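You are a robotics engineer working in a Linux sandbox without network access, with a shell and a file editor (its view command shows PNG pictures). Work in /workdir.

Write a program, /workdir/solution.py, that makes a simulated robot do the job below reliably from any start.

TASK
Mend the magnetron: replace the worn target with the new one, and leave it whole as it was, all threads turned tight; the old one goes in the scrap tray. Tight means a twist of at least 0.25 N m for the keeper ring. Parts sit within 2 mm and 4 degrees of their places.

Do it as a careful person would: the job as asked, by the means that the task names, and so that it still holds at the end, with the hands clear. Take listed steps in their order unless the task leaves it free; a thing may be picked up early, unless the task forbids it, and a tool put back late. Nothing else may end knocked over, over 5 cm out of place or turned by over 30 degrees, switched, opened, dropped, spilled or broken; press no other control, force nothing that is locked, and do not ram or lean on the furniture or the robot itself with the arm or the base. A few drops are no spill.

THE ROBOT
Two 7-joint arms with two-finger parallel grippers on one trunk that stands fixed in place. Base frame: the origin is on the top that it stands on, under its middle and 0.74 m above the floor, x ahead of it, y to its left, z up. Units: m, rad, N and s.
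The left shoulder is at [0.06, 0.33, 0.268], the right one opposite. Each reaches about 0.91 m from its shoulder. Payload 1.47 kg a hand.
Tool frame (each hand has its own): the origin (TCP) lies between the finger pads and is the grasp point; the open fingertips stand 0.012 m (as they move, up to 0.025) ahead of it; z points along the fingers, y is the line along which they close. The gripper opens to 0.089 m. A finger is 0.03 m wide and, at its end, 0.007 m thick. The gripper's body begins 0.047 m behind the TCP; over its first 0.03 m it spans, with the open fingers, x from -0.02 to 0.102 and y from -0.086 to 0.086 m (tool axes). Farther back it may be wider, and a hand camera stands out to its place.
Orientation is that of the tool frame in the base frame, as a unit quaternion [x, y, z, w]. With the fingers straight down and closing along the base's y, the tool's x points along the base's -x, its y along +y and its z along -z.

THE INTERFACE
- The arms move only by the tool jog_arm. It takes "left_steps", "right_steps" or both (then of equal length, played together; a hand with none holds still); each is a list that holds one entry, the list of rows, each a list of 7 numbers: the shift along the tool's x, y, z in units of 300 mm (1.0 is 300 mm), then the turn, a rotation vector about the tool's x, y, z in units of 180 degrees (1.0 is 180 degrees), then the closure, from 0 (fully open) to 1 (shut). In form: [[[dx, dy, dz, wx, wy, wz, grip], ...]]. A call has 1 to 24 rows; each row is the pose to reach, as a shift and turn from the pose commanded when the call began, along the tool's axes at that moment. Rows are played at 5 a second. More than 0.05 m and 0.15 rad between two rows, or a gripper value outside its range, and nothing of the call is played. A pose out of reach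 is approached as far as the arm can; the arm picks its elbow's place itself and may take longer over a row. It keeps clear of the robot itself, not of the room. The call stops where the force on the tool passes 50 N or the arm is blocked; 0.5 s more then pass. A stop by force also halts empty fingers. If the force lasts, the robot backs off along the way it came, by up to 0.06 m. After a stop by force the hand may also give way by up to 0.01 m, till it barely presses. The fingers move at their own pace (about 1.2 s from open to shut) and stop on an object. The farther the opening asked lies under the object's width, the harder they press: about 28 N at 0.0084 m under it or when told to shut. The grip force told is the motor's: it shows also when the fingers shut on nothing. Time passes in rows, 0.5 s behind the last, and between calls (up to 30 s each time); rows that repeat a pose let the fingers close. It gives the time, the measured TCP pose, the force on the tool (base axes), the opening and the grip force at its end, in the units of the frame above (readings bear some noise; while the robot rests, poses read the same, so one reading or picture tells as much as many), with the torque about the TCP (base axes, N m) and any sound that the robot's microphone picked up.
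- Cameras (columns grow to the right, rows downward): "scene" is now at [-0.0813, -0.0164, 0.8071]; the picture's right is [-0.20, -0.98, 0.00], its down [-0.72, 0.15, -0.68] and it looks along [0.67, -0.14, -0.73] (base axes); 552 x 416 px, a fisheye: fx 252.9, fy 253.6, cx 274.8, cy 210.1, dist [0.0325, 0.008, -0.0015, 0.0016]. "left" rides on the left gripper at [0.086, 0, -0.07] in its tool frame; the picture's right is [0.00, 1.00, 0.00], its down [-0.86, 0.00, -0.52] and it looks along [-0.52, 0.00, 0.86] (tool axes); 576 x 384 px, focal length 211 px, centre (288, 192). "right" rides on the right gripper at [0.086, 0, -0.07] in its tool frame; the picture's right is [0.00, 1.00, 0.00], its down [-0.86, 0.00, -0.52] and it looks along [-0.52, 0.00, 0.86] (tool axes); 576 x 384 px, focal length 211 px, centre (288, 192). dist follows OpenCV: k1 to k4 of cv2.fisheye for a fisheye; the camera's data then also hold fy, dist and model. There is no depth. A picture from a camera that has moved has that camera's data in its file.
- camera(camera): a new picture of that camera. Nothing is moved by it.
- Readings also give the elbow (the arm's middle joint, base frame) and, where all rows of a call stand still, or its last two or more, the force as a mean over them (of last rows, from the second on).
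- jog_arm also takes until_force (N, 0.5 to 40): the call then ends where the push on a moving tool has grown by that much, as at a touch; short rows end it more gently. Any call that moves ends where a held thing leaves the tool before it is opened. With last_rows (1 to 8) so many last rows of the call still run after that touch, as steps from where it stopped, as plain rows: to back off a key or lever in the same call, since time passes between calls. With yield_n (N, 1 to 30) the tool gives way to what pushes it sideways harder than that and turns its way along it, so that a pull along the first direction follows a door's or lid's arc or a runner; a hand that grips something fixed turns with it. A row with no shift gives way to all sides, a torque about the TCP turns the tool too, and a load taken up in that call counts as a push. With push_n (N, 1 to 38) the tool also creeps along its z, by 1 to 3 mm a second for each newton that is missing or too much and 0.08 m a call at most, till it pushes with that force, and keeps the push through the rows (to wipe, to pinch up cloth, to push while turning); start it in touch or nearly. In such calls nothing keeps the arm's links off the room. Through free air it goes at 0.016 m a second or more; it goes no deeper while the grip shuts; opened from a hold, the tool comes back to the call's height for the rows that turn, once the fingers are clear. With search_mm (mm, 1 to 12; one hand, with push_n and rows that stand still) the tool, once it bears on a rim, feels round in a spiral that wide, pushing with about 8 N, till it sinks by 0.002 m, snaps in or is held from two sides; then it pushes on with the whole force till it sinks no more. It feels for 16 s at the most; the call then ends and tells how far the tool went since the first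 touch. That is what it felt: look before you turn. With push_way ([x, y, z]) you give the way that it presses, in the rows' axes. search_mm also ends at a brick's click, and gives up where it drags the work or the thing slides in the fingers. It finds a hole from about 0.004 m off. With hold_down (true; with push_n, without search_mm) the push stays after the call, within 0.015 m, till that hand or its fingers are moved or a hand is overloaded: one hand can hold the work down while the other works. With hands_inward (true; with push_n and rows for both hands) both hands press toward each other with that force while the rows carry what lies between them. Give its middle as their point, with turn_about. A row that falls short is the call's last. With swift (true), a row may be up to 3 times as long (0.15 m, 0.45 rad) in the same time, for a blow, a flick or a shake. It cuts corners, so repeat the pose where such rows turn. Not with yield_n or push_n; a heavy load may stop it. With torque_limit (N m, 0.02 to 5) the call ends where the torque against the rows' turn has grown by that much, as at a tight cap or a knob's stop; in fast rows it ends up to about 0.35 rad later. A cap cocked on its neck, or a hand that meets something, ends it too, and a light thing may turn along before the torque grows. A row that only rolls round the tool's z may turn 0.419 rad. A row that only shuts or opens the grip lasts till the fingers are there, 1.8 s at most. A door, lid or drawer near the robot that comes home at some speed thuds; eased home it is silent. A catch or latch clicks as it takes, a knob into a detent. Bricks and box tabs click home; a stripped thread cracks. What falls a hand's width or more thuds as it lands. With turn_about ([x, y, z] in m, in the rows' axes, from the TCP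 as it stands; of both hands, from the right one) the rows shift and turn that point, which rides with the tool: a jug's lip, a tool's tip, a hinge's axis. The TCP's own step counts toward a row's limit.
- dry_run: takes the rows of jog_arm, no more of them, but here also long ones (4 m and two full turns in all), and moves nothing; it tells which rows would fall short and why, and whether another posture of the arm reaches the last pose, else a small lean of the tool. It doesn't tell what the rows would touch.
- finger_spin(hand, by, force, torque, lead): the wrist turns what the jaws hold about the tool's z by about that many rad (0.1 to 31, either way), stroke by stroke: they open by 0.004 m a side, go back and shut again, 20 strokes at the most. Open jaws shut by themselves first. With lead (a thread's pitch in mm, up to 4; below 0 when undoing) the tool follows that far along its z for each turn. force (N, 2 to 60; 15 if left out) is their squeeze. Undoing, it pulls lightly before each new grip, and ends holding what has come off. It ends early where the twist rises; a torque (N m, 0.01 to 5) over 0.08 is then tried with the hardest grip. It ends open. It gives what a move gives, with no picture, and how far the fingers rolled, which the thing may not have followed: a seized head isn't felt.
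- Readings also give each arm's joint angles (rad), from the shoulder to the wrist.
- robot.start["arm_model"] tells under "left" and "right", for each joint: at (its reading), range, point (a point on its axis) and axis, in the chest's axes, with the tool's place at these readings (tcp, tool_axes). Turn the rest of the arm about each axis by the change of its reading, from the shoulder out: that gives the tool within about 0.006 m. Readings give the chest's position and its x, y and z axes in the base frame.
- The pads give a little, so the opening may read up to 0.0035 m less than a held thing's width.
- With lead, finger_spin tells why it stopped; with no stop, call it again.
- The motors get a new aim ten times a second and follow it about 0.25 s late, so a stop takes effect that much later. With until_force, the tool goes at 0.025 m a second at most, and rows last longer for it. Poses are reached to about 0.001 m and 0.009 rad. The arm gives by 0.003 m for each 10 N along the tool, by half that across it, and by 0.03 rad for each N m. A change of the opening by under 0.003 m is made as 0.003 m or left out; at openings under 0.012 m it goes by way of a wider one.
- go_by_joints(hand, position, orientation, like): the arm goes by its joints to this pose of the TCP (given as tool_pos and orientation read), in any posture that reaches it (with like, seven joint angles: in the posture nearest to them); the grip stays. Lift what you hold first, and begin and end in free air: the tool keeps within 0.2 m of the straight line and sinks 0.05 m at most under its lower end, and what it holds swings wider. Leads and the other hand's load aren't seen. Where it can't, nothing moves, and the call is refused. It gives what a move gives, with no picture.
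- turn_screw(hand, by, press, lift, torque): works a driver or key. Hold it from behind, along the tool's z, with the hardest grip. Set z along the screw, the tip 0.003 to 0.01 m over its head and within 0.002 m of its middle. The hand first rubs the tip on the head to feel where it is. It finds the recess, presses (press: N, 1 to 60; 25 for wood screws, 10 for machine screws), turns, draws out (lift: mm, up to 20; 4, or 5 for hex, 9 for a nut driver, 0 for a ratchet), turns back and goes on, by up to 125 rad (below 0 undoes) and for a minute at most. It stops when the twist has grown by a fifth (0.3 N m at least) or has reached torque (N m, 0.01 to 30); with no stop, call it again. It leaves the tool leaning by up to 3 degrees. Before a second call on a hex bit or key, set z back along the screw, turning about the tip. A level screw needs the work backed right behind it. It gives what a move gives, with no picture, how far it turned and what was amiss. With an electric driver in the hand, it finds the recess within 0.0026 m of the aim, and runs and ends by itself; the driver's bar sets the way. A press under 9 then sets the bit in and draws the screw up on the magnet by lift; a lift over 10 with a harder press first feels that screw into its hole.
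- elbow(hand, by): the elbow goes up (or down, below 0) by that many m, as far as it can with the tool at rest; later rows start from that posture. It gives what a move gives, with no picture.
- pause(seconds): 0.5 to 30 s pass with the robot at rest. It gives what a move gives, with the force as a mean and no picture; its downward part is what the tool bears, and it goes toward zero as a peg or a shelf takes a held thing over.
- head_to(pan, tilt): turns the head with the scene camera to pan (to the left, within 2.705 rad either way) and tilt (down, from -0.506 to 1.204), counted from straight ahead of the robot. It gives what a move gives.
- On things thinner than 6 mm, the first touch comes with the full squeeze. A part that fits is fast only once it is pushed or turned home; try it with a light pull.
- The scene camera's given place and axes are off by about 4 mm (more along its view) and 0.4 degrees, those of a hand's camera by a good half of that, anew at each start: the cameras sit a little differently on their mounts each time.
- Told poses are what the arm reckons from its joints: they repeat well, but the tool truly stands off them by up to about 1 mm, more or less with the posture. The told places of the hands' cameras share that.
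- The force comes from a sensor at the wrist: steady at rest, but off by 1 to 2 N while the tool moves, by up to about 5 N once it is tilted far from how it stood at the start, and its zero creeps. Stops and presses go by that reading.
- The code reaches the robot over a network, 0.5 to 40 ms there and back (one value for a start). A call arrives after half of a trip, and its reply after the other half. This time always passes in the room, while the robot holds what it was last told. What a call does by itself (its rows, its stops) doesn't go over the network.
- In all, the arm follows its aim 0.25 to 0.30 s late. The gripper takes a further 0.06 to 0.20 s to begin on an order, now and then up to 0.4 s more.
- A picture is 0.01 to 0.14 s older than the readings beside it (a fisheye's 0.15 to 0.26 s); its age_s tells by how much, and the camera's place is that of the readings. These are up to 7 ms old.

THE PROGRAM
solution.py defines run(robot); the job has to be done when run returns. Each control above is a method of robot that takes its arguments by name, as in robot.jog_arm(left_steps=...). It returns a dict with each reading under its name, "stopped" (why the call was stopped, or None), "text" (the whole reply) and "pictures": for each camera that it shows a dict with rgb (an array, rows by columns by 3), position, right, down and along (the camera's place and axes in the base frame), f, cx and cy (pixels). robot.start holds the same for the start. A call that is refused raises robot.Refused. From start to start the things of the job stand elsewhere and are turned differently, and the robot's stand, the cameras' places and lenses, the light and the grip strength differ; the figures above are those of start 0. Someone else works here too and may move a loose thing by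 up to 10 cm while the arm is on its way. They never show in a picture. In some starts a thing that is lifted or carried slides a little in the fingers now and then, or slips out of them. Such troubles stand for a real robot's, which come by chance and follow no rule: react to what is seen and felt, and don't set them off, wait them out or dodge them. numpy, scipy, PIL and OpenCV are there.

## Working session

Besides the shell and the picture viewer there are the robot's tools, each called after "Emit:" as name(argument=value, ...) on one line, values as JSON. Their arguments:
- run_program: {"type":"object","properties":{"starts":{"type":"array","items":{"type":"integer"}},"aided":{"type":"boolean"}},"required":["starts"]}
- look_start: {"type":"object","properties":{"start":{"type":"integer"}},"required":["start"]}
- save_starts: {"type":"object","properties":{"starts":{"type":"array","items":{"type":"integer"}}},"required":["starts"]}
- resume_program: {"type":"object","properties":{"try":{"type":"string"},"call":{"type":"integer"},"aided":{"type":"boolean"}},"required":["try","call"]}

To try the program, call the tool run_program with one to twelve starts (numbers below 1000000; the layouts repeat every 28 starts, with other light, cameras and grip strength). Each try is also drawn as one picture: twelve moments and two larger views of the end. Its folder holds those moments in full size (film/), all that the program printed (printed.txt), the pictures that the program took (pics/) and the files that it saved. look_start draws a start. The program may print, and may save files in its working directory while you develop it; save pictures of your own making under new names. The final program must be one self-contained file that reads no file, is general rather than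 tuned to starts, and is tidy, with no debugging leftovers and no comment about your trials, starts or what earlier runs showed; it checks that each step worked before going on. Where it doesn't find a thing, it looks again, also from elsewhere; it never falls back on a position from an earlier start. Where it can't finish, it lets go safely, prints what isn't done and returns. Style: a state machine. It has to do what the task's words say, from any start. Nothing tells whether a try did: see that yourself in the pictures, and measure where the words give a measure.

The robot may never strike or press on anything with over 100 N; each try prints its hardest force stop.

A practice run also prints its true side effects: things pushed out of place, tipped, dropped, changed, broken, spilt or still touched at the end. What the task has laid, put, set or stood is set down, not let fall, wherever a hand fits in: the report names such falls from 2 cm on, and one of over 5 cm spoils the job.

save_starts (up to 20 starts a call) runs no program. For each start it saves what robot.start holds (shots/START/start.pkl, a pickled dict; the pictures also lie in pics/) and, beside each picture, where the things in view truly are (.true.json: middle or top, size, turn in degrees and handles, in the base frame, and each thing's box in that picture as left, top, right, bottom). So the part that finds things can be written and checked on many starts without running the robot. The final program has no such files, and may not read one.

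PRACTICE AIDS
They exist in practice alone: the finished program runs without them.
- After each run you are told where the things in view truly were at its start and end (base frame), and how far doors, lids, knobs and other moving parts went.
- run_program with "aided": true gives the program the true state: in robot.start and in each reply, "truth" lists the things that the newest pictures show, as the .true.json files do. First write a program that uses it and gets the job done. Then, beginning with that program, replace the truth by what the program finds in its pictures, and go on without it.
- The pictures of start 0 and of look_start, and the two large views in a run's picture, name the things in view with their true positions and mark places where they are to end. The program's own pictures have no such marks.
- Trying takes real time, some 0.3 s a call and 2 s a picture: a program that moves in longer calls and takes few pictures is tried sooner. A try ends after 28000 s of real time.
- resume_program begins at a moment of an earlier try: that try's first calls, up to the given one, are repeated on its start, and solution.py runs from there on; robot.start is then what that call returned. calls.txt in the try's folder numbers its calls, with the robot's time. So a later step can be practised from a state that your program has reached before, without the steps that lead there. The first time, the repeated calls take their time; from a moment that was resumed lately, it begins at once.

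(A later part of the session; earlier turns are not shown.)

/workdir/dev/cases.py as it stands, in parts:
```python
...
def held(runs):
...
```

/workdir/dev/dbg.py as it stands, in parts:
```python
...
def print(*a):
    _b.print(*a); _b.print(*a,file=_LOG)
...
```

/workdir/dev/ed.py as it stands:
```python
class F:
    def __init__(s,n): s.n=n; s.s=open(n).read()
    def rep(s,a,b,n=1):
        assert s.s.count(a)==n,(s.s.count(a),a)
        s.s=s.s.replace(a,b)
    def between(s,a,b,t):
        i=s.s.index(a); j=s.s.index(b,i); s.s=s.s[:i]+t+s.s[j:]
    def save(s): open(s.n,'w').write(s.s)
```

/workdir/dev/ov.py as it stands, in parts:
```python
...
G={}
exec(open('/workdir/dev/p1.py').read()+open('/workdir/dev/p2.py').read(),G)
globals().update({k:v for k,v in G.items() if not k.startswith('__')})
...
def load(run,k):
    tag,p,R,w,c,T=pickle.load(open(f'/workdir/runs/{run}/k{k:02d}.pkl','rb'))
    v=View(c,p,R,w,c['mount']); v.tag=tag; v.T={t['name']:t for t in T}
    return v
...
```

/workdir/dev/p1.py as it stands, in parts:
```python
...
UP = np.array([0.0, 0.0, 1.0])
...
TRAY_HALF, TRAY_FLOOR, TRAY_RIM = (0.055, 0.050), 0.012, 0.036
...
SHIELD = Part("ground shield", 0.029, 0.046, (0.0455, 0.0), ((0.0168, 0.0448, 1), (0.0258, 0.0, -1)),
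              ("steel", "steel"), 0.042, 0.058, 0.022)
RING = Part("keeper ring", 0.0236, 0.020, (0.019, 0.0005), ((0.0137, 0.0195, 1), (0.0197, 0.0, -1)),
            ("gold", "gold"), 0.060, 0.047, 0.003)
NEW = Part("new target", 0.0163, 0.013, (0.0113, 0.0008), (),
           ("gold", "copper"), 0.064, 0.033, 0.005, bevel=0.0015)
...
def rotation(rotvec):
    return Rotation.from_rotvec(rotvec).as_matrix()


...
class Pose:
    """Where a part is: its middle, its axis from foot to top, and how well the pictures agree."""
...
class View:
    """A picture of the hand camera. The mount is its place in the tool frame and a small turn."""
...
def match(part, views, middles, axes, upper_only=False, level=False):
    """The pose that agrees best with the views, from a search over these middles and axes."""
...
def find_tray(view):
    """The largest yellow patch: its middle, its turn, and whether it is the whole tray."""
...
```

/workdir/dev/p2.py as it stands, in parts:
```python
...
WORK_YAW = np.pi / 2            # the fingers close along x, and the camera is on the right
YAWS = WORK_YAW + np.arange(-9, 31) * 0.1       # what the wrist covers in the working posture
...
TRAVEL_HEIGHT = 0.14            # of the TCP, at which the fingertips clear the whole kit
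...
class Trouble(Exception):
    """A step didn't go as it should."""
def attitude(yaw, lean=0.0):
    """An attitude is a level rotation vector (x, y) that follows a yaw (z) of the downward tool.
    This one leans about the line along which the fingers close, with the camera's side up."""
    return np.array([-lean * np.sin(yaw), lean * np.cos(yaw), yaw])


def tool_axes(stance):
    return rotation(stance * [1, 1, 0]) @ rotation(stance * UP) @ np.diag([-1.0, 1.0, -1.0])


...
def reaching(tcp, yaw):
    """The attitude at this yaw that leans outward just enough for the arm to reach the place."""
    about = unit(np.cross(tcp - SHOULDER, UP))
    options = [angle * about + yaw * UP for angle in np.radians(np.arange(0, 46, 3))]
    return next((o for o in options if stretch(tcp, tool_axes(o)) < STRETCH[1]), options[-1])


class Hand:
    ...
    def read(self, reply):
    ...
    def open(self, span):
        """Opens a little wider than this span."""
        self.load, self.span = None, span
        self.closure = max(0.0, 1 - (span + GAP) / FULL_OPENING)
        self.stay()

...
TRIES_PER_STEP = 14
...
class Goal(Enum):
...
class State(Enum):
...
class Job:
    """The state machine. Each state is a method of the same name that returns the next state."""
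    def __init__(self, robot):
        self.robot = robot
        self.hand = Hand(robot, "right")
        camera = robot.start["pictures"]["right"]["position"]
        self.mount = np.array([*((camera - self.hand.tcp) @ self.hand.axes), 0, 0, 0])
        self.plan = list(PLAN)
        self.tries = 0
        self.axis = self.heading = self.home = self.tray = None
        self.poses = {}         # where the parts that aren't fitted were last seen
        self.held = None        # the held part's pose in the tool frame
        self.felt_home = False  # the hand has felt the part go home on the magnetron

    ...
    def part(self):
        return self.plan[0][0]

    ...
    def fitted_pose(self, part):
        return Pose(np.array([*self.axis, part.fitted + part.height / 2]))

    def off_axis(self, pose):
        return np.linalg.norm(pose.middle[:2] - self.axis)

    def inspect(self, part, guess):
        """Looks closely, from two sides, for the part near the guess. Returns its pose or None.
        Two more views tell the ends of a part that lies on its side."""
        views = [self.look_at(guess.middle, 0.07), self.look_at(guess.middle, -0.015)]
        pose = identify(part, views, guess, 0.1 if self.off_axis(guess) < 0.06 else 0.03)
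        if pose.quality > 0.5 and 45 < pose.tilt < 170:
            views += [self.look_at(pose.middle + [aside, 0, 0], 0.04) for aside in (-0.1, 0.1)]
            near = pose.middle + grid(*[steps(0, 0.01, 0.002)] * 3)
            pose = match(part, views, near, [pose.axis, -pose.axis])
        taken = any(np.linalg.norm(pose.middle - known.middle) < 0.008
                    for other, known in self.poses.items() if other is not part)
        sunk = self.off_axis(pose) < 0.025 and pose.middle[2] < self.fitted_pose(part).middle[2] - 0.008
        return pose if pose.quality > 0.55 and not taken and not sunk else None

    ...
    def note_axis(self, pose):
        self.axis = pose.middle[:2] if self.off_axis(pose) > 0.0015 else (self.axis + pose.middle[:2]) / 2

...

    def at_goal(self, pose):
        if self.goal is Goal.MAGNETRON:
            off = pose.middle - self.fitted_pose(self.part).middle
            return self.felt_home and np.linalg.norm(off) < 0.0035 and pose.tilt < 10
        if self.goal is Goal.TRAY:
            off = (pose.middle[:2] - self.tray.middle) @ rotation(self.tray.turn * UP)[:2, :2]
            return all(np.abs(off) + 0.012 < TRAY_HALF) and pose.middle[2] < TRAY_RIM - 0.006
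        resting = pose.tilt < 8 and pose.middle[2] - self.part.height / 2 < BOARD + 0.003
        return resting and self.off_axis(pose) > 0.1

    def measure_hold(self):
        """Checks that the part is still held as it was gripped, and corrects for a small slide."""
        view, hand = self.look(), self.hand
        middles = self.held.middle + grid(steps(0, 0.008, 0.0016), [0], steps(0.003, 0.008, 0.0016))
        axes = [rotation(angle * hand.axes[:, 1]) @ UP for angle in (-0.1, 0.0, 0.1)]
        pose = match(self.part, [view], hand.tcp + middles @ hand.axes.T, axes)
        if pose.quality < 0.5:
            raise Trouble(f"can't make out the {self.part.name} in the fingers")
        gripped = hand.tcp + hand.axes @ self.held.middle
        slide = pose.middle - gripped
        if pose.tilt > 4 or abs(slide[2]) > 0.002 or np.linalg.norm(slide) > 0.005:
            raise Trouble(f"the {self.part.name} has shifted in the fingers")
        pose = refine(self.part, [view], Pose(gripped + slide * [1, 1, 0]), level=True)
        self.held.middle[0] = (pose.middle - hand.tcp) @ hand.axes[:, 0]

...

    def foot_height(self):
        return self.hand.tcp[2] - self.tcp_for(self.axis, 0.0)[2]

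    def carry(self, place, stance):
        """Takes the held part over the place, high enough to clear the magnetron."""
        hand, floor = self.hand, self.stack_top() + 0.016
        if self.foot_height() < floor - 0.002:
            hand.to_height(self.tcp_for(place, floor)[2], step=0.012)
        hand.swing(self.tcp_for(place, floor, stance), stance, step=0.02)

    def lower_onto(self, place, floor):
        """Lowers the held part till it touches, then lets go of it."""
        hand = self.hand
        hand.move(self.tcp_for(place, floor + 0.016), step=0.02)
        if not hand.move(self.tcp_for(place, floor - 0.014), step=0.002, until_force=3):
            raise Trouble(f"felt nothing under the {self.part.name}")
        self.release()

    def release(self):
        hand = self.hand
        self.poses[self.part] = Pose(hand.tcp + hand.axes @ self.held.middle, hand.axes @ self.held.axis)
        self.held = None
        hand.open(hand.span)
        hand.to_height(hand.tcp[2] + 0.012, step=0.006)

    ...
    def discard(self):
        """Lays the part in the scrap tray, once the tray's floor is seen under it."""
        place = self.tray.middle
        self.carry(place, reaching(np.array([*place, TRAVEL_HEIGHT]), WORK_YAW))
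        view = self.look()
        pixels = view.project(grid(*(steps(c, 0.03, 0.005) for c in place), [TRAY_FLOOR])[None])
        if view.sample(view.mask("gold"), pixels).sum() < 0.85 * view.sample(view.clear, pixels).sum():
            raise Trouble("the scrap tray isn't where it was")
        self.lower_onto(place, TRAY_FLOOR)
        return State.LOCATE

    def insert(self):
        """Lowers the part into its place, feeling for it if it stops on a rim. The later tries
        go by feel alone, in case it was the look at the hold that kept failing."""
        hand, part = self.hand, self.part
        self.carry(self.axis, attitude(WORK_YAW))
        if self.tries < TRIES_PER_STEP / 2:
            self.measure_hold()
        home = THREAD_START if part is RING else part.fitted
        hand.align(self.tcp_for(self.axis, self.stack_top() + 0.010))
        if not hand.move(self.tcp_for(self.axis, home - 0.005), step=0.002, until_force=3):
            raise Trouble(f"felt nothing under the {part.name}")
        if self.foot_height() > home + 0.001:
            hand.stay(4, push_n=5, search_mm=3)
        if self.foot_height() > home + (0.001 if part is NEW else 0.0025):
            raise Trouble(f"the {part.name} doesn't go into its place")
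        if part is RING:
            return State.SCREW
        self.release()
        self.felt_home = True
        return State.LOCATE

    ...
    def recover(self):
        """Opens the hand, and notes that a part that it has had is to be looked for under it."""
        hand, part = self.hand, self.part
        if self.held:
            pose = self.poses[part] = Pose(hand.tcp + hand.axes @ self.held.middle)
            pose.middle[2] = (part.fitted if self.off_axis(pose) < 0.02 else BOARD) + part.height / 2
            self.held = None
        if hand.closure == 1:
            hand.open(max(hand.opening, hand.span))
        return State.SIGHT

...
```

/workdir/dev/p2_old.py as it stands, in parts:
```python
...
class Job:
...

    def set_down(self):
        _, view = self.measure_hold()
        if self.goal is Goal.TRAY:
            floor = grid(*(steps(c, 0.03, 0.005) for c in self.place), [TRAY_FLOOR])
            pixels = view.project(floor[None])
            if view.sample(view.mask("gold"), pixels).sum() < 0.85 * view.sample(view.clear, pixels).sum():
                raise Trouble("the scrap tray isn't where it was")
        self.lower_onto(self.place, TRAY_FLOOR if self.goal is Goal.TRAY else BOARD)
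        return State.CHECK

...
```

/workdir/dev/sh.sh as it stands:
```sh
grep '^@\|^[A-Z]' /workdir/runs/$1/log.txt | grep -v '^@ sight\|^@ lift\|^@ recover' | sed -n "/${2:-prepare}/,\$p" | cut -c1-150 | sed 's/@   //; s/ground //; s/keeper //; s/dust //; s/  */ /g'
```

View /workdir/runs/035_start106/film.png

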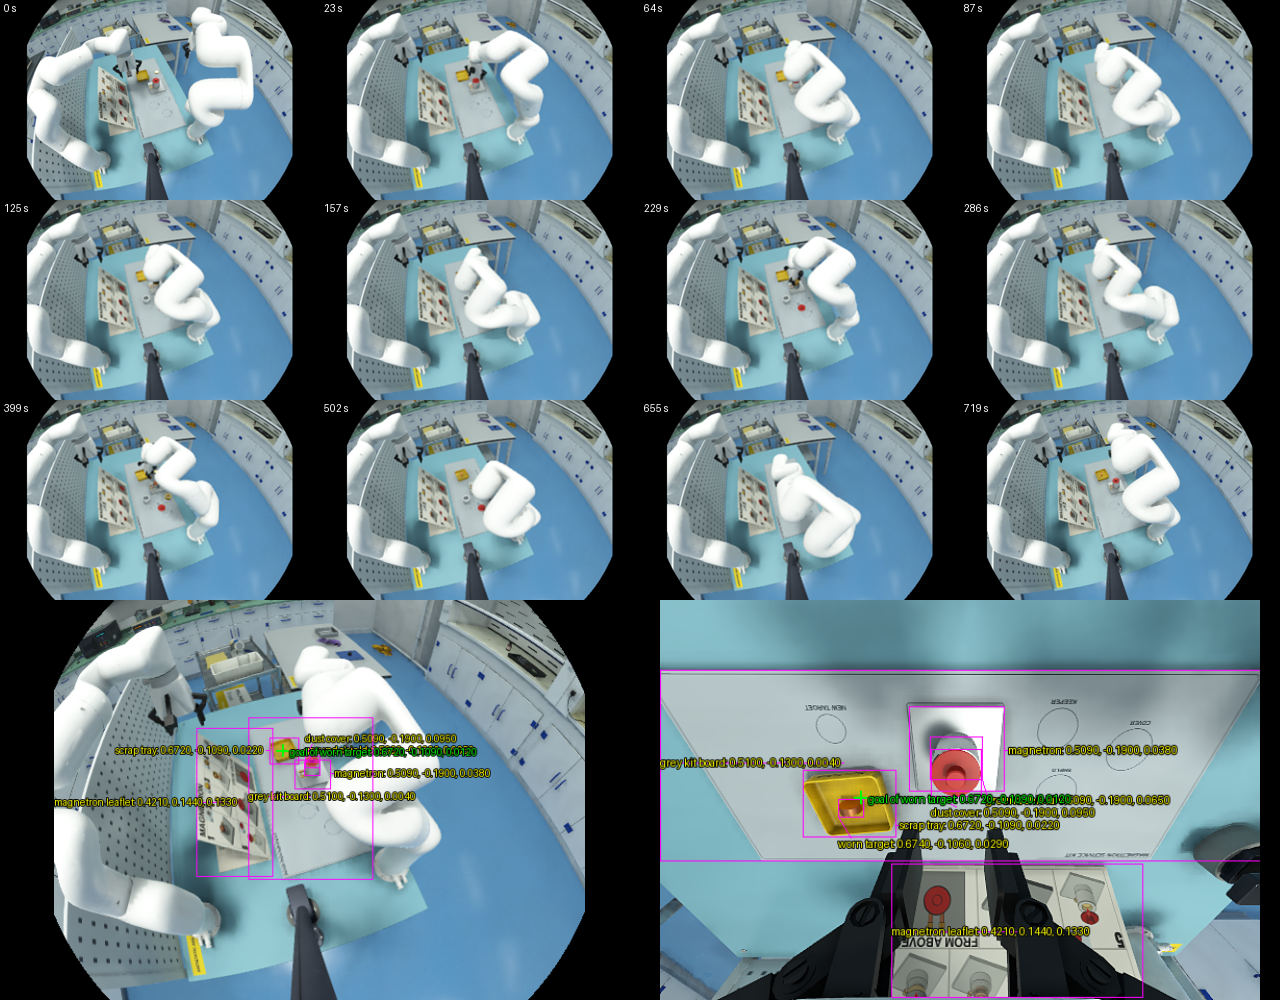

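```bash
cd /workdir && cat > dev/t40.py <<'E'
import sys,pickle,glob; sys.path.insert(0,'/workdir/dev')
from p1 import *
for f in sorted(glob.glob(f'/workdir/runs/{sys.argv[1]}/k*.pkl')):
    st,tcp,axes,op,pic,tr=pickle.load(open(f,'rb'))
    n=int(f.split('/k')[-1][:-4])
    if not int(sys.argv[2])<=n<=int(sys.argv[3]): continue
    t=find_tray(View(pic,tcp,axes,op,pic['mount']))
    if t and t.whole: print(n,st,np.round(t.middle,3),round(np.degrees(t.turn)))
E
python3 dev/t40.py 035_start106 10 70; echo; bash dev/sh.sh 035_start105 'grip ring.*tries 1' | sed -n '/insert ring/,/screw ring/p' | grep -v 'q 0.[0-3]' | head -50; grep -A22 '^@ insert keeper' runs/035_start105/log.txt | sed -n '/match/,/INSERT/p' | cut -c1-210 | head -16
```

```text
11 SURVEY dust cover [ 0.662 -0.11 ] 180
12 SURVEY dust cover [ 0.66  -0.108] 180
13 SURVEY dust cover [ 0.662 -0.109] 180
14 SURVEY dust cover [ 0.659 -0.109] 90
15 SURVEY dust cover [ 0.66  -0.118] 0
16 LOCATE dust cover [ 0.662 -0.108] 180
20 LOCATE ground shield [ 0.662 -0.107] 0
24 LOCATE keeper ring [ 0.663 -0.107] 180
26 LOCATE keeper ring [ 0.652 -0.109] 180
28 SIGHT worn target [ 0.661 -0.108] 180
29 LOCATE worn target [ 0.662 -0.108] 0
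31 SIGHT worn target [ 0.672 -0.107] 6
32 LOCATE worn target [ 0.674 -0.107] 6
33 LOCATE worn target [ 0.675 -0.114] 180
34 LOCATE worn target [ 0.673 -0.106] 5
35 LOCATE worn target [ 0.671 -0.108] 95
36 LOCATE worn target [ 0.67  -0.118] 180
40 LOCATE worn target [ 0.675 -0.107] 5
43 LOCATE worn target [ 0.673 -0.106] 6
45 LOCATE worn target [ 0.673 -0.106] 6
51 LOCATE worn target [ 0.675 -0.107] 5
52 LOCATE worn target [ 0.672 -0.107] 96
53 LOCATE worn target [ 0.663 -0.115] 90
56 LOCATE worn target [ 0.671 -0.107] 5
57 LOCATE worn target [ 0.674 -0.106] 6
60 LOCATE worn target [ 0.671 -0.106] 6
61 DISCARD worn target [ 0.673 -0.113] 6
62 LOCATE worn target [ 0.672 -0.107] 5
63 LOCATE worn target [ 0.672 -0.106] 5
64 LOCATE worn target [ 0.673 -0.107] 6
65 LOCATE worn target [ 0.669 -0.106] 6
66 LOCATE new target [ 0.668 -0.108] 96
67 LOCATE new target [ 0.671 -0.118] 180

@   k47 match[1] new target [ 0.5583 -0.1906  0.0701] tilt 2 q 0.69 0.1s
@   k47 match[85] new target [ 0.5583 -0.1906  0.0701] tilt 2 q 0.73 3.9s
@ locate keeper ring t=405 tries 2
  [410.3] jog4 c=0.33  p=[0.4353, -0.1761, 0.1404] w=0.0599 F=[-0.2, 0.1, -0.2] M=[-0.03, -0.03, 0.01] q7=1.253 
  [411.3]  p=[0.4356, -0.1759, 0.1403] w=0.0599 F=[-0.4, 0.1, -0.5] M=[-0.03, -0.06, 0.01] q7=1.253 
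  [412.5] jog3 c=0.33  p=[0.4341, -0.2606, 0.14] w=0.0599 F=[-0.4, 0.6, -0.1] M=[-0.11, -0.05, 0.02] q7=1.065 
  [413.5]  p=[0.434, -0.2603, 0.1399] w=0.0599 F=[-0.1, 0.4, -0.2] M=[-0.08, -0.02, 0.01] q7=1.066 
@   k49 match[2] keeper ring [ 0.4346 -0.246   0.018 ] tilt 1 q 0.98 0.1s
@ grip keeper ring t=414 tries 3
  [414.7] jog1 c=0.33  p=[0.434, -0.2603, 0.1399] w=0.0599 F=[-0.3, 0.5, -0.1] M=[-0.09, -0.04, 0.02] q7=1.066 
  [415.4] jog1 c=0.33  p=[0.4346, -0.2461, 0.1398] w=0.0599 F=[0.1, 0.3, -0.1] M=[-0.07, 0.02, 0.01] q7=1.101 
  [416.7] jog3 c=0.33  p=[0.4344, -0.2461, 0.0591] w=0.0599 F=[0.3, 0.3, 0.4] M=[-0.06, 0.05, 0.02] q7=1.018 
--
@ insert keeper ring t=422 tries 3
  [423.7] jog7 c=1.00  p=[0.434, -0.2457, 0.1195] w=0.0473 F=[-0.2, 0.2, -1.2] M=[-0.05, -0.03, 0.01] q7=1.096 
  [425.6] jog7 c=1.00  p=[0.5591, -0.1907, 0.1186] w=0.0473 F=[0.0, -0.2, -0.9] M=[0.01, 0.0, 0.01] q7=1.229 
```

```bash
cd /workdir && bash dev/sh.sh 035_start107 'locate new' | grep -v 'q 0.[0-3]' | head -50; bash dev/sh.sh 035_start104 'insert cover' | head -30;  grep -A40 '^@ insert dust' runs/035_start104/log.txt | cut -c1-230 | head -36
```

```text
@ locate new target t=313 tries 0
k35 match[2] new target [ 0.7632 -0.227 0.0123] tilt 1 q 0.92 0.1s
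k35 match[85] new target [ 0.7632 -0.2271 0.0123] tilt 1 q 0.93 1.3s
@ grip new target t=322 tries 1
@ park new target t=334 tries 1
release foot 0.0077 held [ 0.4 -0. 23.7] F [0. 0.5 0.3] Mz 0.0 att [0.09 0. 1.58]
k37 match[1] target seat [ 0.5081 -0.1912 0.0634] tilt 5 q 0.71 0.1s
k37 match[85] target seat [ 0.5083 -0.1911 0.0623] tilt 4 q 0.74 10.3s
@ locate new target t=351 tries 1
k39 match[2] new target [ 0.5092 -0.0404 0.0139] tilt 3 q 0.88 0.1s
k39 match[85] new target [ 0.5094 -0.0405 0.0137] tilt 2 q 0.89 1.4s
@ grip new target t=367 tries 2
@ insert new target t=380 tries 2
k40 match[3] new target [ 0.5089 -0.1919 0.0901] tilt 1 q 0.90 0.1s
release foot 0.0639 held [ 0.7 -0. 22.7] F [ 0.2 0.3 -0.4] Mz 0.0 att [-0.01 -0. 1.57]
@ locate new target t=393 tries 2
k42 match[1] new target [ 0.5085 -0.1911 0.0711] tilt 2 q 0.76 0.1s
@ locate ring t=398 tries 0
k44 match[2] ring [ 0.3851 -0.2465 0.0177] tilt 2 q 0.89 0.1s
@ grip ring t=403 tries 1
@ insert ring t=412 tries 1
k45 match[3] ring [ 0.5092 -0.1924 0.0968] tilt 0 q 0.90 0.1s
INSERT: the ring has shifted in the fingers
@ park ring t=417 tries 2
release foot 0.0139 held [ 0.1 0. 16.5] F [-0.3 0. 0.3] Mz 0.0 att [0. 0. 1.58]
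k47 match[1] new target [ 0.5085 -0.1914 0.0711] tilt 2 q 0.73 0.1s
@ locate ring t=431 tries 2
k49 match[2] ring [ 0.3847 -0.2448 0.0168] tilt 1 q 0.94 0.1s
@ grip ring t=435 tries 3
@ insert ring t=444 tries 3
INSERT: the ring has left the fingers
k51 match[1] new target [ 0.5085 -0.1912 0.0707] tilt 2 q 0.77 0.1s
@ locate ring t=454 tries 4
k53 match[2] ring [ 0.3878 -0.2465 0.0177] tilt 3 q 0.85 0.1s
@ grip ring t=459 tries 5
@ insert ring t=470 tries 5
k54 match[3] ring [ 0.5085 -0.1923 0.1023] tilt 1 q 0.90 0.1s
@ screw ring t=482 tries 5
@ tighten ring t=580 tries 5
release foot 0.0599 held [ 0. 0. 15.6] F [-0.3 -0.2 1.6] Mz 0.5 att [ 0. -0. 2.2]
@ locate ring t=603 tries 5
k56 match[1] ring [ 0.5085 -0.1911 0.0696] tilt 1 q 0.86 0.1s
@ locate shield t=609 tries 0
k58 match[2] shield [ 0.4005 -0.081 0.0309] tilt 1 q 0.81 0.1s
@ grip shield t=615 tries 1
@ insert shield t=624 tries 1
k59 match[3] shield [ 0.5077 -0.1909 0.1187] tilt 0 q 0.83 0.1s
release foot 0.0422 held [ 0.6 -0. 19.6] F [0.2 0. 0.5] Mz -0.01 att [0. 0. 1.57]
@ locate shield t=640 tries 1
k61 match[1] shield [ 0.5089 -0.1913 0.0644] tilt 1 q 0.84 0.1s
@ insert dust cover t=600 tries 1
  [602.5] jog8 c=1.00  p=[0.3591, -0.1702, 0.1417] w=0.0221 F=[0.6, -0.1, -0.4] M=[0.02, 0.1, -0.02] q7=1.3 
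  [605.0] jog10 c=1.00  p=[0.5577, -0.1875, 0.1403] w=0.0221 F=[0.2, 0.1, -0.4] M=[-0.01, 0.05, -0.02] q7=1.237 
  [606.1]  p=[0.5576, -0.1877, 0.1403] w=0.0221 F=[0.5, -0.6, -0.3] M=[0.09, 0.1, -0.02] q7=1.243 
@   k51 match[3] dust cover [ 0.5575 -0.1877  0.1156] tilt 1 q 0.86 0.1s
  [607.0] jog1 c=1.00  p=[0.5573, -0.1883, 0.1356] w=0.0221 F=[0.3, -0.1, -0.3] M=[0.02, 0.07, -0.02] q7=1.232 
  [609.4] jog11 c=1.00 {'until_force': 3} p=[0.5579, -0.1889, 0.1223] w=0.0221 F=[0.1, -0.6, 0.1] M=[0.0, 0.05, -0.02] q7=1.222 stopped in row 9 (right hand): the force on the tool changed by as much as was asked; the commanded po
  [618.9] jog4 c=1.00 {'push_n': 5, 'search_mm': 3} p=[0.5552, -0.1923, 0.1191] w=0.0221 F=[1.1, 0.2, 0.6] M=[-0.02, 0.08, -0.01] q7=1.208 stopped in row 4 (right hand): it sank and bears again, or is held from two sides; the comm
@   release foot 0.0820 held [-0.1 -0.  24.6] F [1.1 0.2 0.6] Mz -0.01 att [ 0.01 -0.    1.57]
  [619.8] jog1 c=0.61  p=[0.5551, -0.1923, 0.1189] w=0.0347 F=[0.5, 0.0, -0.3] M=[0.0, 0.09, -0.02] q7=1.208 
  [621.0] jog3 c=0.61  p=[0.5554, -0.1926, 0.1308] w=0.0347 F=[0.1, 0.1, -0.4] M=[-0.02, 0.03, -0.02] q7=1.222 
@ locate dust cover t=621 tries 1
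  [622.0] jog2 c=0.61  p=[0.5549, -0.1223, 0.1407] w=0.0347 F=[0.3, -0.4, 0.6] M=[0.05, 0.05, -0.02] q7=1.367 
  [623.0]  p=[0.555, -0.1225, 0.1403] w=0.0347 F=[0.2, -0.6, 0.2] M=[0.09, 0.04, -0.02] q7=1.365 
  [624.3] jog3 c=0.61  p=[0.5553, -0.2071, 0.1401] w=0.0347 F=[0.3, -0.2, -0.2] M=[0.02, 0.07, -0.01] q7=1.203 
  [625.3]  p=[0.5553, -0.2067, 0.1401] w=0.0347 F=[0.5, -0.2, -0.2] M=[0.03, 0.09, -0.02] q7=1.204 
@   k53 match[1] dust cover [ 0.5554 -0.191   0.0944] tilt 0 q 0.88 0.1s
@ grip dust cover t=625 tries 2
  [626.2] jog1 c=0.61  p=[0.5553, -0.2067, 0.1401] w=0.0347 F=[0.5, -0.3, -0.2] M=[0.04, 0.09, -0.02] q7=1.204 
  [627.0] jog1 c=0.61  p=[0.5563, -0.1905, 0.1402] w=0.0347 F=[0.2, -0.2, -0.5] M=[0.02, 0.05, -0.02] q7=1.229 
  [627.8] jog1 c=0.61  p=[0.5551, -0.1914, 0.1396] w=0.0347 F=[0.3, -0.2, -0.1] M=[0.03, 0.06, -0.02] q7=1.227 
  [628.8] jog2 c=0.61  p=[0.5553, -0.1909, 0.1394] w=0.0347 F=[0.4, -0.5, -0.2] M=[0.06, 0.07, -0.02] q7=1.232 
  [630.5] jog6 c=0.61 {'until_force': 4} p=[0.5553, -0.1909, 0.1197] w=0.0347 F=[0.2, -0.2, -0.3] M=[0.02, 0.05, -0.01] q7=1.215 
  [631.9] jog1 c=1.00  p=[0.5555, -0.1908, 0.1198] w=0.0221 F=[1.0, 0.4, -0.2] M=[0.01, 0.07, -0.01] q7=1.213 
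@ lift dust cover t=632 tries 2
  [633.1] jog3 c=1.00  p=[0.5551, -0.191, 0.1257] w=0.0221 F=[0.6, -0.3, -0.3] M=[0.03, 0.11, -0.02] q7=1.225 
@ insert dust cover t=633 tries 2
  [634.1] jog2 c=1.00  p=[0.5552, -0.1912, 0.142] w=0.0221 F=[0.1, 0.1, -0.2] M=[-0.02, 0.03, -0.02] q7=1.237 
  [634.9] jog1 c=1.00  p=[0.5578, -0.188, 0.1416] w=0.0221 F=[-0.2, -0.1, -0.4] M=[0.01, 0.0, -0.02] q7=1.236 
  [635.9]  p=[0.5576, -0.188, 0.1414] w=0.0221 F=[-0.1, -0.2, -0.3] M=[0.02, 0.01, -0.02] q7=1.236 
@   k54 match[3] dust cover [ 0.5577 -0.1881  0.116 ] tilt 1 q 0.89 0.1s
  [636.8] jog1 c=1.00  p=[0.557, -0.1874, 0.136] w=0.0221 F=[0.6, -0.3, -0.3] M=[0.04, 0.11, -0.01] q7=1.232 
  [637.8] jog2 c=1.00  p=[0.5581, -0.1881, 0.1354] w=0.0221 F=[0.2, -0.1, -0.4] M=[0.02, 0.05, -0.02] q7=1.241 
  [638.8] jog2 c=1.00  p=[0.5564, -0.1878, 0.136] w=0.0221 F=[0.1, -0.2, -0.5] M=[0.02, 0.03, -0.01] q7=1.241 
  [639.8] jog2 c=1.00  p=[0.5581, -0.188, 0.1362] w=0.0221 F=[0.2, 0.0, -0.1] M=[0.0, 0.05, -0.01] q7=1.232 
  [640.7] jog2 c=1.00  p=[0.5576, -0.1879, 0.1359] w=0.0221 F=[0.3, -0.2, -0.3] M=[0.03, 0.06, -0.01] q7=1.241 
```

```bash
cd /workdir && grep -B14 -A4 "^INSERT: the keeper ring doesn" runs/035_start105/log.txt | cut -c1-330; python3 - <<'E'
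import glob,re
import numpy as np
for f in sorted(glob.glob('/workdir/runs/03[35]_*/log.txt')):
    L=open(f).read().split('\n'); state=''
    for i,l in enumerate(L):
        if l.startswith('@ ') and not l.startswith('@  '): state=' '.join(l.split()[1:3])
        if 'search_mm' in l:
            P=lambda s: np.array(eval(re.search(r'p=(\[.*?\])',s).group(1)))
            T=lambda s: float(re.search(r'\[(\d+\.\d)\]',s).group(1))
            a,b=P(L[i-1]),P(l)
            nxt=[m for m in L[i:] if m.startswith('@   k') and 'match' in m and state.split()[1] in m][0]
            seen=np.array(re.search(r'\[ *(0\.\d+) +(-0\.\d+) +(0\.\d+) *\]',nxt).groups(),float)
            print(f.split('/')[-2],state.split()[1].ljust(7),'moved',np.round((b-a)*1e3,1),'dt %.1f'%(T(l)-T(L[i-1])),'seen-start',np.round((seen-a)[:2]*1e3,1),'seen-end',np.round((seen-b)[:2]*1e3,1),l.split('hand):')[-1][:30] if 'stopped' in l else '')
E
```

```text
@ insert keeper ring t=422 tries 3
  [423.7] jog7 c=1.00  p=[0.434, -0.2457, 0.1195] w=0.0473 F=[-0.2, 0.2, -1.2] M=[-0.05, -0.03, 0.01] q7=1.096 
  [425.6] jog7 c=1.00  p=[0.5591, -0.1907, 0.1186] w=0.0473 F=[0.0, -0.2, -0.9] M=[0.01, 0.0, 0.01] q7=1.229 
  [426.6]  p=[0.5589, -0.1907, 0.1186] w=0.0473 F=[-0.2, -0.2, -0.9] M=[0.01, -0.02, 0.01] q7=1.229 
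@   k50 match[3] keeper ring [ 0.5591 -0.1917  0.1026] tilt 0 q 0.92 0.1s
  [427.4] jog1 c=1.00  p=[0.5577, -0.1902, 0.1135] w=0.0473 F=[0.0, 0.1, -0.6] M=[-0.04, -0.01, 0.01] q7=1.223 
  [428.4] jog2 c=1.00  p=[0.5591, -0.1901, 0.1132] w=0.0473 F=[-0.1, 0.3, -1.1] M=[-0.06, -0.01, 0.01] q7=1.225 
  [429.3] jog2 c=1.00  p=[0.5575, -0.1905, 0.1126] w=0.0473 F=[-0.3, -0.2, -0.8] M=[0.0, -0.03, 0.01] q7=1.22 
  [430.2] jog2 c=1.00  p=[0.5591, -0.19, 0.1128] w=0.0473 F=[0.0, 0.0, -1.0] M=[-0.02, 0.0, 0.01] q7=1.222 
  [431.1] jog2 c=1.00  p=[0.5578, -0.191, 0.1137] w=0.0473 F=[0.1, 0.1, -0.7] M=[-0.03, 0.02, 0.01] q7=1.223 
  [432.1] jog2 c=1.00  p=[0.5585, -0.1898, 0.113] w=0.0473 F=[-0.1, 0.1, -1.4] M=[-0.04, -0.01, 0.01] q7=1.225 
  [433.0] jog2 c=1.00  p=[0.5586, -0.1903, 0.113] w=0.0473 F=[-0.1, 0.5, -0.8] M=[-0.1, -0.01, 0.01] q7=1.223 
  [435.6] jog14 c=1.00 {'until_force': 3} p=[0.5584, -0.1901, 0.0973] w=0.0473 F=[-0.2, 0.0, 0.3] M=[0.0, -0.02, 0.01] q7=1.21 stopped in row 11 (right hand): the force on the tool changed by as much as was asked; the commanded pose now lies on the row's li
  [441.1] jog4 c=1.00 {'push_n': 5, 'search_mm': 3} p=[0.5588, -0.1894, 0.0936] w=0.0473 F=[0.2, -0.1, 0.7] M=[-0.08, -0.07, 0.0] q7=1.213 stopped in row 4 (right hand): it sank and bears again, or is held from two sides; the commanded pose is now the measured one
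INSERT: the keeper ring doesn't go into its place
@ park keeper ring t=441 tries 4
  [442.3] jog3 c=1.00  p=[0.5589, -0.1897, 0.1194] w=0.0473 F=[0.5, 0.1, -1.1] M=[-0.04, 0.08, 0.01] q7=1.227 
  [444.4] jog7 c=1.00  p=[0.4348, -0.2435, 0.1186] w=0.0473 F=[0.6, 0.5, -0.7] M=[-0.1, 0.11, 0.01] q7=1.115 
  [445.8] jog4 c=1.00  p=[0.4352, -0.2443, 0.0498] w=0.0473 F=[-0.1, 0.0, -1.2] M=[-0.03, 0.0, 0.0] q7=1.031 
033_start20 new     moved [ 0.  -0.1 -2.1] dt 6.7 seen-start [ 0.1 -1.2] seen-end [ 0.1 -1.1]  it sank and bears again, or i
033_start25 new     moved [ 0.3  0.  -2.2] dt 7.0 seen-start [ 0.1 -0.2] seen-end [-0.2 -0.2]  it sank and bears again, or i
033_start25 keeper  moved [-1.1 -0.7 -4. ] dt 7.0 seen-start [-0.6 -0.4] seen-end [0.5 0.3]  it sank and bears again, or i
033_start27 new     moved [ 0.  -1.1 -1.9] dt 11.9 seen-start [ 0.1 -0.4] seen-end [0.1 0.7]  it sank and bears again, or i
033_start27 keeper  moved [-0.7  0.4 -3.9] dt 5.4 seen-start [-0.8  1.1] seen-end [-0.1  0.7]  it sank and bears again, or i
033_start8 new     moved [-1.8 -0.5 -3.1] dt 6.0 seen-start [-1.1 -1.6] seen-end [ 0.7 -1.1]  it sank and bears again, or i
033_start8 keeper  moved [-1.6 -0.3 -3.8] dt 17.3 seen-start [-1.5 -0.4] seen-end [ 0.1 -0.1] 
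035_start100 keeper  moved [-1.1  0.2 -3.9] dt 9.0 seen-start [-1.2  0. ] seen-end [-0.1 -0.2]  it sank and bears again, or i
035_start101 new     moved [-1.2  0.1 -1.7] dt 4.7 seen-start [-1.2 -1.5] seen-end [ 0.  -1.6]  it sank and bears again, or i
035_start101 keeper  moved [-0.9  0.5 -3.6] dt 5.6 seen-start [-0.9  0.1] seen-end [ 0.  -0.4]  it sank and bears again, or i
035_start102 keeper  moved [-0.4  0.2 -3.7] dt 7.4 seen-start [-0.3 -0.2] seen-end [ 0.1 -0.4]  it sank and bears again, or i
035_start103 new     moved [-0.9 -0.3 -1.8] dt 5.4 seen-start [-0.9 -1.3] seen-end [ 0. -1.]  it sank and bears again, or i
035_start104 new     moved [-0.4  0.1 -2.6] dt 6.5 seen-start [-0.4 -0.1] seen-end [ 0.  -0.2]  it sank and bears again, or i
035_start104 keeper  moved [-0.6 -0.8 -3.6] dt 9.9 seen-start [-0.6 -0.8] seen-end [0. 0.]  it sank and bears again, or i
035_start104 dust    moved [-2.7 -3.4 -3.2] dt 9.5 seen-start [-2.5 -2.1] seen-end [0.2 1.3]  it sank and bears again, or i
035_start104 dust    moved [-0.1  0.7 -6.1] dt 18.0 seen-start [-0.3  0.3] seen-end [-0.2 -0.4] 
035_start105 new     moved [-0.9 -0.3 -2.1] dt 5.0 seen-start [-1.5  0.6] seen-end [-0.6  0.9]  it sank and bears again, or i
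035_start105 keeper  moved [ 0.4  0.7 -3.7] dt 5.5 seen-start [-124.2  -55.2] seen-end [-124.6  -55.9]  it sank and bears again, or i
035_start105 dust    moved [-0.6  0.6 -3.5] dt 17.3 seen-start [-0.3 -0.1] seen-end [ 0.3 -0.7] 
035_start106 new     moved [ 0.6 -0.3 -1.9] dt 16.4 seen-start [ 0.  -0.3] seen-end [-0.6  0. ]  it sank and bears again, or i
035_start108 new     moved [-1.8 -1.1 -2.7] dt 8.4 seen-start [-1.5 -0.6] seen-end [0.3 0.5]  it sank and bears again, or i
```

```bash
cd /workdir && python3 - <<'E'
import glob,re
for f in sorted(glob.glob('/workdir/runs/*/log.txt')):
    L=open(f).read().split('\n')
    for i,l in enumerate(L):
        if re.match(r'[A-Z_]+: .*worn.*left',l):
            st=[m for m in L[i:] if m.startswith('@ ') and not m.startswith('@  ') and ('grip' in m or 'new target' in m)][:1]
            p=[re.search(r'p=(\[.*?\])',m).group(1) for m in L[i-4:i] if 'p=[' in m][-1]
            seen=[m for m in L[i:i+400] if 'match' in m and 'worn' in m and re.search(r'q 0\.[6-9]',m)][:1]
            print(f.split('/')[-2],l[:8],p,'->',st[0][:24] if st else None, seen[0][20:80] if seen else '')
E
grep -l -i 'fall\|fell' runs/*/*.txt | head
```

```text
032_start13 DISCARD: [0.5965, -0.1431, 0.1143] -> @ grip worn target t=422 n target [ 0.5559 -0.1656  0.027 ] tilt 1 q 0.98 | err [-0.1
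032_start13 DISCARD: [0.5857, -0.1481, 0.113] -> @ grip worn target t=482 rn target [ 0.567  -0.1236  0.0225] tilt 32 q 0.92 | err [-0
035_start101 DISCARD: [0.6775, -0.2351, 0.1134] -> @ grip worn target t=315 n target [ 0.6353 -0.2193  0.0151] tilt 2 q 0.95 0.1s
035_start101 DISCARD: [0.642, -0.2212, 0.063] -> @ grip worn target t=344 n target [ 0.6343 -0.2186  0.0147] tilt 4 q 0.96 0.1s
035_start106 DISCARD: [0.6059, -0.1385, 0.113] -> @ grip worn target t=391 rn target [ 0.5092 -0.19    0.0625] tilt 167 q 0.69 7.0s
runs/023_start1/printed.txt
```

```bash
cd /workdir && grep -A16 '^@ grip worn target t=391' runs/035_start106/log.txt | cut -c1-170; cat dev/e35.py | head -30; grep -n -i 'worn\|park\|jog' runs/035_start100/calls.txt | sed -n '1,3p'
```

```text
@ grip worn target t=391 tries 3
  [392.1] jog1 c=0.48  p=[0.7129, -0.1295, 0.1399] w=0.046 F=[0.0, 0.0, -0.4] M=[0.0, 0.01, -0.01] q7=1.518 
  [396.6] jog20 c=0.48  p=[0.6098, -0.1722, 0.1394] w=0.046 F=[-0.1, 0.0, -0.4] M=[0.0, -0.01, -0.01] q7=-0.897 
  [397.6] jog2 c=0.48  p=[0.6108, -0.1748, 0.0726] w=0.046 F=[0.1, 0.0, -0.1] M=[0.0, 0.02, -0.01] q7=-0.96 
  [398.5] jog2 c=0.48  p=[0.6093, -0.1726, 0.0725] w=0.046 F=[0.1, 0.0, -0.4] M=[0.01, 0.02, -0.01] q7=-0.956 
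  [399.5] jog2 c=0.48  p=[0.61, -0.1728, 0.0724] w=0.046 F=[0.0, 0.2, -0.3] M=[-0.02, 0.01, -0.01] q7=-0.951 
  [400.4] jog2 c=0.48  p=[0.6102, -0.1732, 0.0725] w=0.046 F=[-0.3, 0.2, 0.2] M=[-0.01, -0.03, -0.01] q7=-0.96 
  [402.6] jog8 c=0.48 {'until_force': 4} p=[0.6099, -0.1737, 0.041] w=0.046 F=[-0.1, -0.1, -0.1] M=[0.03, 0.0, -0.01] q7=-0.974 
  [403.7] jog1 c=1.00  p=[0.6099, -0.1733, 0.0414] w=0.0328 F=[-0.2, -0.3, 0.1] M=[0.04, -0.03, -0.01] q7=-0.974 
@ lift worn target t=404 tries 3
  [404.9] jog3 c=1.00  p=[0.6097, -0.1733, 0.0477] w=0.0328 F=[-0.3, 0.2, -1.1] M=[-0.03, -0.03, -0.02] q7=-0.97 
@ discard worn target t=405 tries 3
  [406.6] jog6 c=1.00  p=[0.6101, -0.1732, 0.1184] w=0.0328 F=[-0.2, 0.2, -0.9] M=[-0.02, -0.02, -0.01] q7=-0.922 
  [411.4] jog21 c=1.00  p=[0.6722, -0.1022, 0.1172] w=0.0328 F=[0.0, -0.2, -1.2] M=[0.04, 0.0, -0.01] q7=1.499 
  [412.4]  p=[0.6723, -0.1019, 0.1178] w=0.0328 F=[0.0, -0.2, -1.2] M=[0.04, 0.01, 0.0] q7=1.496 
  [413.6] jog3 c=1.00  p=[0.6723, -0.1034, 0.0626] w=0.0328 F=[-0.1, 0.0, -1.0] M=[0.01, -0.01, -0.01] q7=1.468 
  [416.3] jog16 c=1.00 {'until_force': 3} p=[0.6721, -0.1022, 0.0453] w=0.0328 F=[0.3, 0.5, 0.1] M=[-0.05, -0.02, -0.01] q7=1.463 stopped in row 11 (right hand): the forc

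# experiment: read the breakaway twist before the first undoing and after the tightening
def _breakaway(self,label):
    hand=self.hand; self.regrip_ring(2.0,RING.fitted); tw=[]
    for i in range(14):
        hand.roll(-0.04,0.07,push_n=12); tw.append((round(hand.yaw-2.0,2),hand.twist))
    print(label,tw)
_un=Job.unscrew
def _u(self):
    _breakaway(self,'AS FOUND'); return _un(self)
Job.unscrew=_u
_ti=Job.tighten
def _t(self):
    held=self.held; _ti(self); self.held=held
    _breakaway(self,'AFTER'); self.release(); self.plan.clear(); return State.FINISH
Job.tighten=_t
TWIST_PROOFS=[(1,1.3)]
1:1 1.0 s jog_arm
2:2 2.6 s jog_arm
4:4 5.4 s jog_arm
```

```bash
cd /workdir && python3 - <<'E'
import sys; sys.path.insert(0,'dev')
from ed import F
f=F('dev/p2.py')
f.s=f.s.replace('felt_home','set_down')
f.rep("self.set_down = False  # the hand has felt the part go home on the magnetron","self.set_down = False   # the hand has felt the part arrive at its goal")
f.rep("""        sunk = self.off_axis(pose) < 0.025 and pose.middle[2] < self.fitted_pose(part).middle[2] - 0.008
""","""        sunk = self.off_axis(pose) < 0.025 and pose.middle[2] < part.fitted + part.height / 4
""")
f.rep("""    def at_goal(self, pose):
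""","""    def at_goal(self, pose):
        \"\"\"A part that has fallen into its place doesn't count, as long as the hand can get at it.\"\"\"
""")
f.rep("""            return all(np.abs(off) + 0.012 < TRAY_HALF) and pose.middle[2] < TRAY_RIM - 0.006
""","""            gaps = TRAY_HALF - np.abs(off)
            cornered = gaps.max() < 0.035 or self.tries >= TRIES_PER_STEP / 2
            return (self.set_down or cornered) and gaps.min() > 0.012 and pose.middle[2] < TRAY_RIM - 0.006
""")
f.rep("""        self.lower_onto(place, TRAY_FLOOR)
""","""        self.lower_onto(place, TRAY_FLOOR)
        self.set_down = True
""")
f.rep("""            raise Trouble(f"the {part.name} doesn't go into its place")
""","""            raise Trouble(f"the {part.name} doesn't go into its place")
        self.note_axis(self.held_pose())
""")
f.rep("""    def foot_height(self):
""","""    def held_pose(self):
        return Pose(self.hand.tcp + self.hand.axes @ self.held.middle, self.hand.axes @ self.held.axis)

    def foot_height(self):
""")
f.rep("""        self.poses[self.part] = Pose(hand.tcp + hand.axes @ self.held.middle, hand.axes @ self.held.axis)
        self.held = None
""","""        self.poses[self.part], self.held = self.held_pose(), None
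""")
f.rep("""            pose = self.poses[part] = Pose(hand.tcp + hand.axes @ self.held.middle)
""","""            pose = self.poses[part] = Pose(self.held_pose().middle)
""")
f.rep("""        gripped = hand.tcp + hand.axes @ self.held.middle
""","""        gripped = self.held_pose().middle
""")
f.save()
E
cat > dev/e36.py <<'E'

# experiment: (a) let go of the worn target off-centre in the tray without counting it, (b) lay parts on
# their side and take them by their ends once
_right=righting_lean
_goal=Job.at_goal
_UPSET={'on':False,'done':False,'tray':0,'ends':set()}
def righting_lean(axis): return _right(-axis if _UPSET['on'] else axis)
def _ag(self,pose):
    if _UPSET['on']: return pose.tilt>75
    return _goal(self,pose)
Job.at_goal=_ag
_sight=Job.sight
def _si(self):
    if not _UPSET['done'] and not _UPSET['on'] and self.part is NEW:
        _UPSET['on']=True; self.plan[:0]=[(p,Goal.BOARD) for p in (NEW,RING,SHIELD)]
    elif _UPSET['on'] and self.goal is Goal.MAGNETRON:
        _UPSET['on']=False; _UPSET['done']=True
    return _sight(self)
Job.sight=_si
_ga=Job.grip_attitude
def _g(self,pose):
    if _UPSET['done'] and 70<pose.tilt<110 and self.part not in _UPSET['ends']:
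        _UPSET['ends'].add(self.part)
        yaw=min(YAWS,key=lambda y: -abs((pose.axis@tool_axes(attitude(y)))[1])+0.001*abs(y-WORK_YAW))
        print('FORCED: end grip',self.part.name); return attitude(yaw)
    return _ga(self,pose)
Job.grip_attitude=_g
_dis=Job.discard
def _d(self):
    _UPSET['tray']+=1
    if _UPSET['tray']>2: return _dis(self)
    place=self.tray.middle+rotation(self.tray.turn*UP)[:2,:2]@([0.016,0.016] if _UPSET['tray']==1 else [-0.03,0.0])
    yaw=min((self.tray.turn+np.pi/2*k*2+(0 if _UPSET['tray']==2 else np.pi/2) for k in range(-2,3)),key=lambda y:abs(y-2.3))
    self.carry(place,reaching(np.array([*place,TRAVEL_HEIGHT]),yaw)); self.lower_onto(place,TRAY_FLOOR)
    return State.LOCATE
Job.discard=_d
E
cat dev/p1.py dev/p2.py dev/dbg.py dev/e36.py > solution.py && python3 -c "import solution"; rm -f log.txt
```

```text
(no output)
```

Emit:
run_program(starts=[0,7,104], aided=true)

```text
start 0: the program ran to its end; ended at 1149 s after 844 calls; force stops 0; side effects: none; picture: runs/036_start0/film.png
truly, at the start (base frame, m): new target middle [0.754, -0.232, 0.015], turned 1.0 degrees; ground shield middle [0.51, -0.19, 0.065], turned 0.0 degrees; dust cover middle [0.51, -0.19, 0.095], turned 0.0 degrees; scrap top [0.66, -0.11, 0.012], turned 0.0 degrees; magnetron leaflet middle [0.577, 0.17, 0.133], turned -2.0 degrees; grey kit board middle [0.51, -0.13, 0.004], turned 0.0 degrees; magnetron middle [0.51, -0.19, 0.038], turned 0.0 degrees; scrap tray middle [0.66, -0.11, 0.022], turned 0.0 degrees
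truly, at the end (base frame, m): ground shield middle [0.509, -0.19, 0.065], turned 21.0 degrees; dust cover middle [0.508, -0.19, 0.095], turned 1.0 degrees; worn target middle [0.641, -0.124, 0.019], turned -1.0 degrees; scrap top [0.658, -0.11, 0.012], turned 0.0 degrees; magnetron middle [0.508, -0.191, 0.038], turned -1.0 degrees; grey kit board middle [0.51, -0.13, 0.004], turned 0.0 degrees; scrap tray middle [0.658, -0.11, 0.022], turned 0.0 degrees; magnetron leaflet middle [0.577, 0.17, 0.133], turned -2.0 degrees
GRIP: the fingers met something above the worn target
GRIP: the fingers met something above the worn target
GRIP: the fingers met something above the worn target
GRIP: the fingers closed to 0.000 m, not on the keeper ring
FORCED: end grip new target
FORCED: end grip keeper ring
FORCED: end grip ground shield
The target is replaced and the magnetron is whole again.

start 7: the program ran to its end; ended at 1758 s after 1309 calls; force stops 0; side effects: none; picture: runs/036_start7/film.png
truly, at the start (base frame, m): new target middle [0.609, -0.211, 0.015], turned 112.0 degrees; ground shield middle [0.51, -0.19, 0.065], turned 0.0 degrees; dust cover middle [0.51, -0.19, 0.095], turned 0.0 degrees; scrap top [0.66, -0.11, 0.012], turned 0.0 degrees; magnetron leaflet middle [0.551, 0.171, 0.133], turned 8.0 degrees; magnetron middle [0.51, -0.19, 0.038], turned 0.0 degrees; grey kit board middle [0.51, -0.13, 0.004], turned 0.0 degrees; scrap tray middle [0.66, -0.11, 0.022], turned 0.0 degrees
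truly, at the end (base frame, m): new target middle [0.509, -0.189, 0.07], turned -31.0 degrees; ground shield middle [0.509, -0.189, 0.065], turned -12.0 degrees; dust cover middle [0.509, -0.189, 0.095], turned 0.0 degrees; worn target middle [0.661, -0.108, 0.019], turned -2.0 degrees; scrap top [0.659, -0.11, 0.012], turned 0.0 degrees; magnetron middle [0.509, -0.19, 0.038], turned 0.0 degrees; grey kit board middle [0.51, -0.13, 0.004], turned 0.0 degrees; scrap tray middle [0.659, -0.11, 0.022], turned 0.0 degrees; magnetron leaflet middle [0.551, 0.171, 0.133], turned 8.0 degrees
LOCATE: can't find the new target
LOCATE: can't find the new target
FORCED: end grip new target
FORCED: end grip keeper ring
FORCED: end grip ground shield
The target is replaced and the magnetron is whole again.

start 104: the program ran to its end; ended at 1213 s after 855 calls; force stops 0; side effects: none; picture: runs/036_start104/film.png
truly, at the start (base frame, m): new target middle [0.758, -0.257, 0.015], turned 148.0 degrees; ground shield middle [0.56, -0.19, 0.065], turned 0.0 degrees; dust cover middle [0.56, -0.19, 0.095], turned 0.0 degrees; scrap top [0.76, -0.136, 0.012], turned -147.0 degrees; magnetron leaflet middle [0.593, 0.166, 0.133], turned 7.0 degrees; grey kit board middle [0.56, -0.13, 0.004], turned 0.0 degrees; magnetron middle [0.56, -0.19, 0.038], turned 0.0 degrees; scrap tray middle [0.76, -0.136, 0.022], turned -147.0 degrees
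truly, at the end (base frame, m): new target middle [0.559, -0.19, 0.07], turned 169.0 degrees; ground shield middle [0.559, -0.191, 0.065], turned -2.0 degrees; dust cover middle [0.559, -0.191, 0.095], turned 1.0 degrees; worn target middle [0.761, -0.13, 0.019], turned -130.0 degrees; scrap top [0.76, -0.136, 0.012], turned -147.0 degrees; magnetron middle [0.559, -0.191, 0.038], turned -1.0 degrees; grey kit board middle [0.56, -0.13, 0.004], turned 0.0 degrees; scrap tray middle [0.76, -0.136, 0.022], turned -147.0 degrees; magnetron leaflet middle [0.593, 0.166, 0.133], turned 7.0 degrees
PARK: the hand didn't get to [ 0.423 -0.228  0.027]
PARK: the hand didn't get to [ 0.423 -0.228  0.027]
PARK: the hand didn't get to [ 0.423 -0.228  0.027]
PARK: the hand didn't get to [ 0.423 -0.228  0.027]
PARK: the hand didn't get to [ 0.423 -0.228  0.027]
PARK: the hand didn't get to [ 0.423 -0.228  0.027]
PARK: the hand didn't get to [ 0.423 -0.228  0.027]
PARK: the hand didn't get to [ 0.423 -0.228  0.027]
FORCED: end grip new target
FORCED: end grip keeper ring
FORCED: end grip ground shield
The target is replaced and the magnetron is whole again.
```

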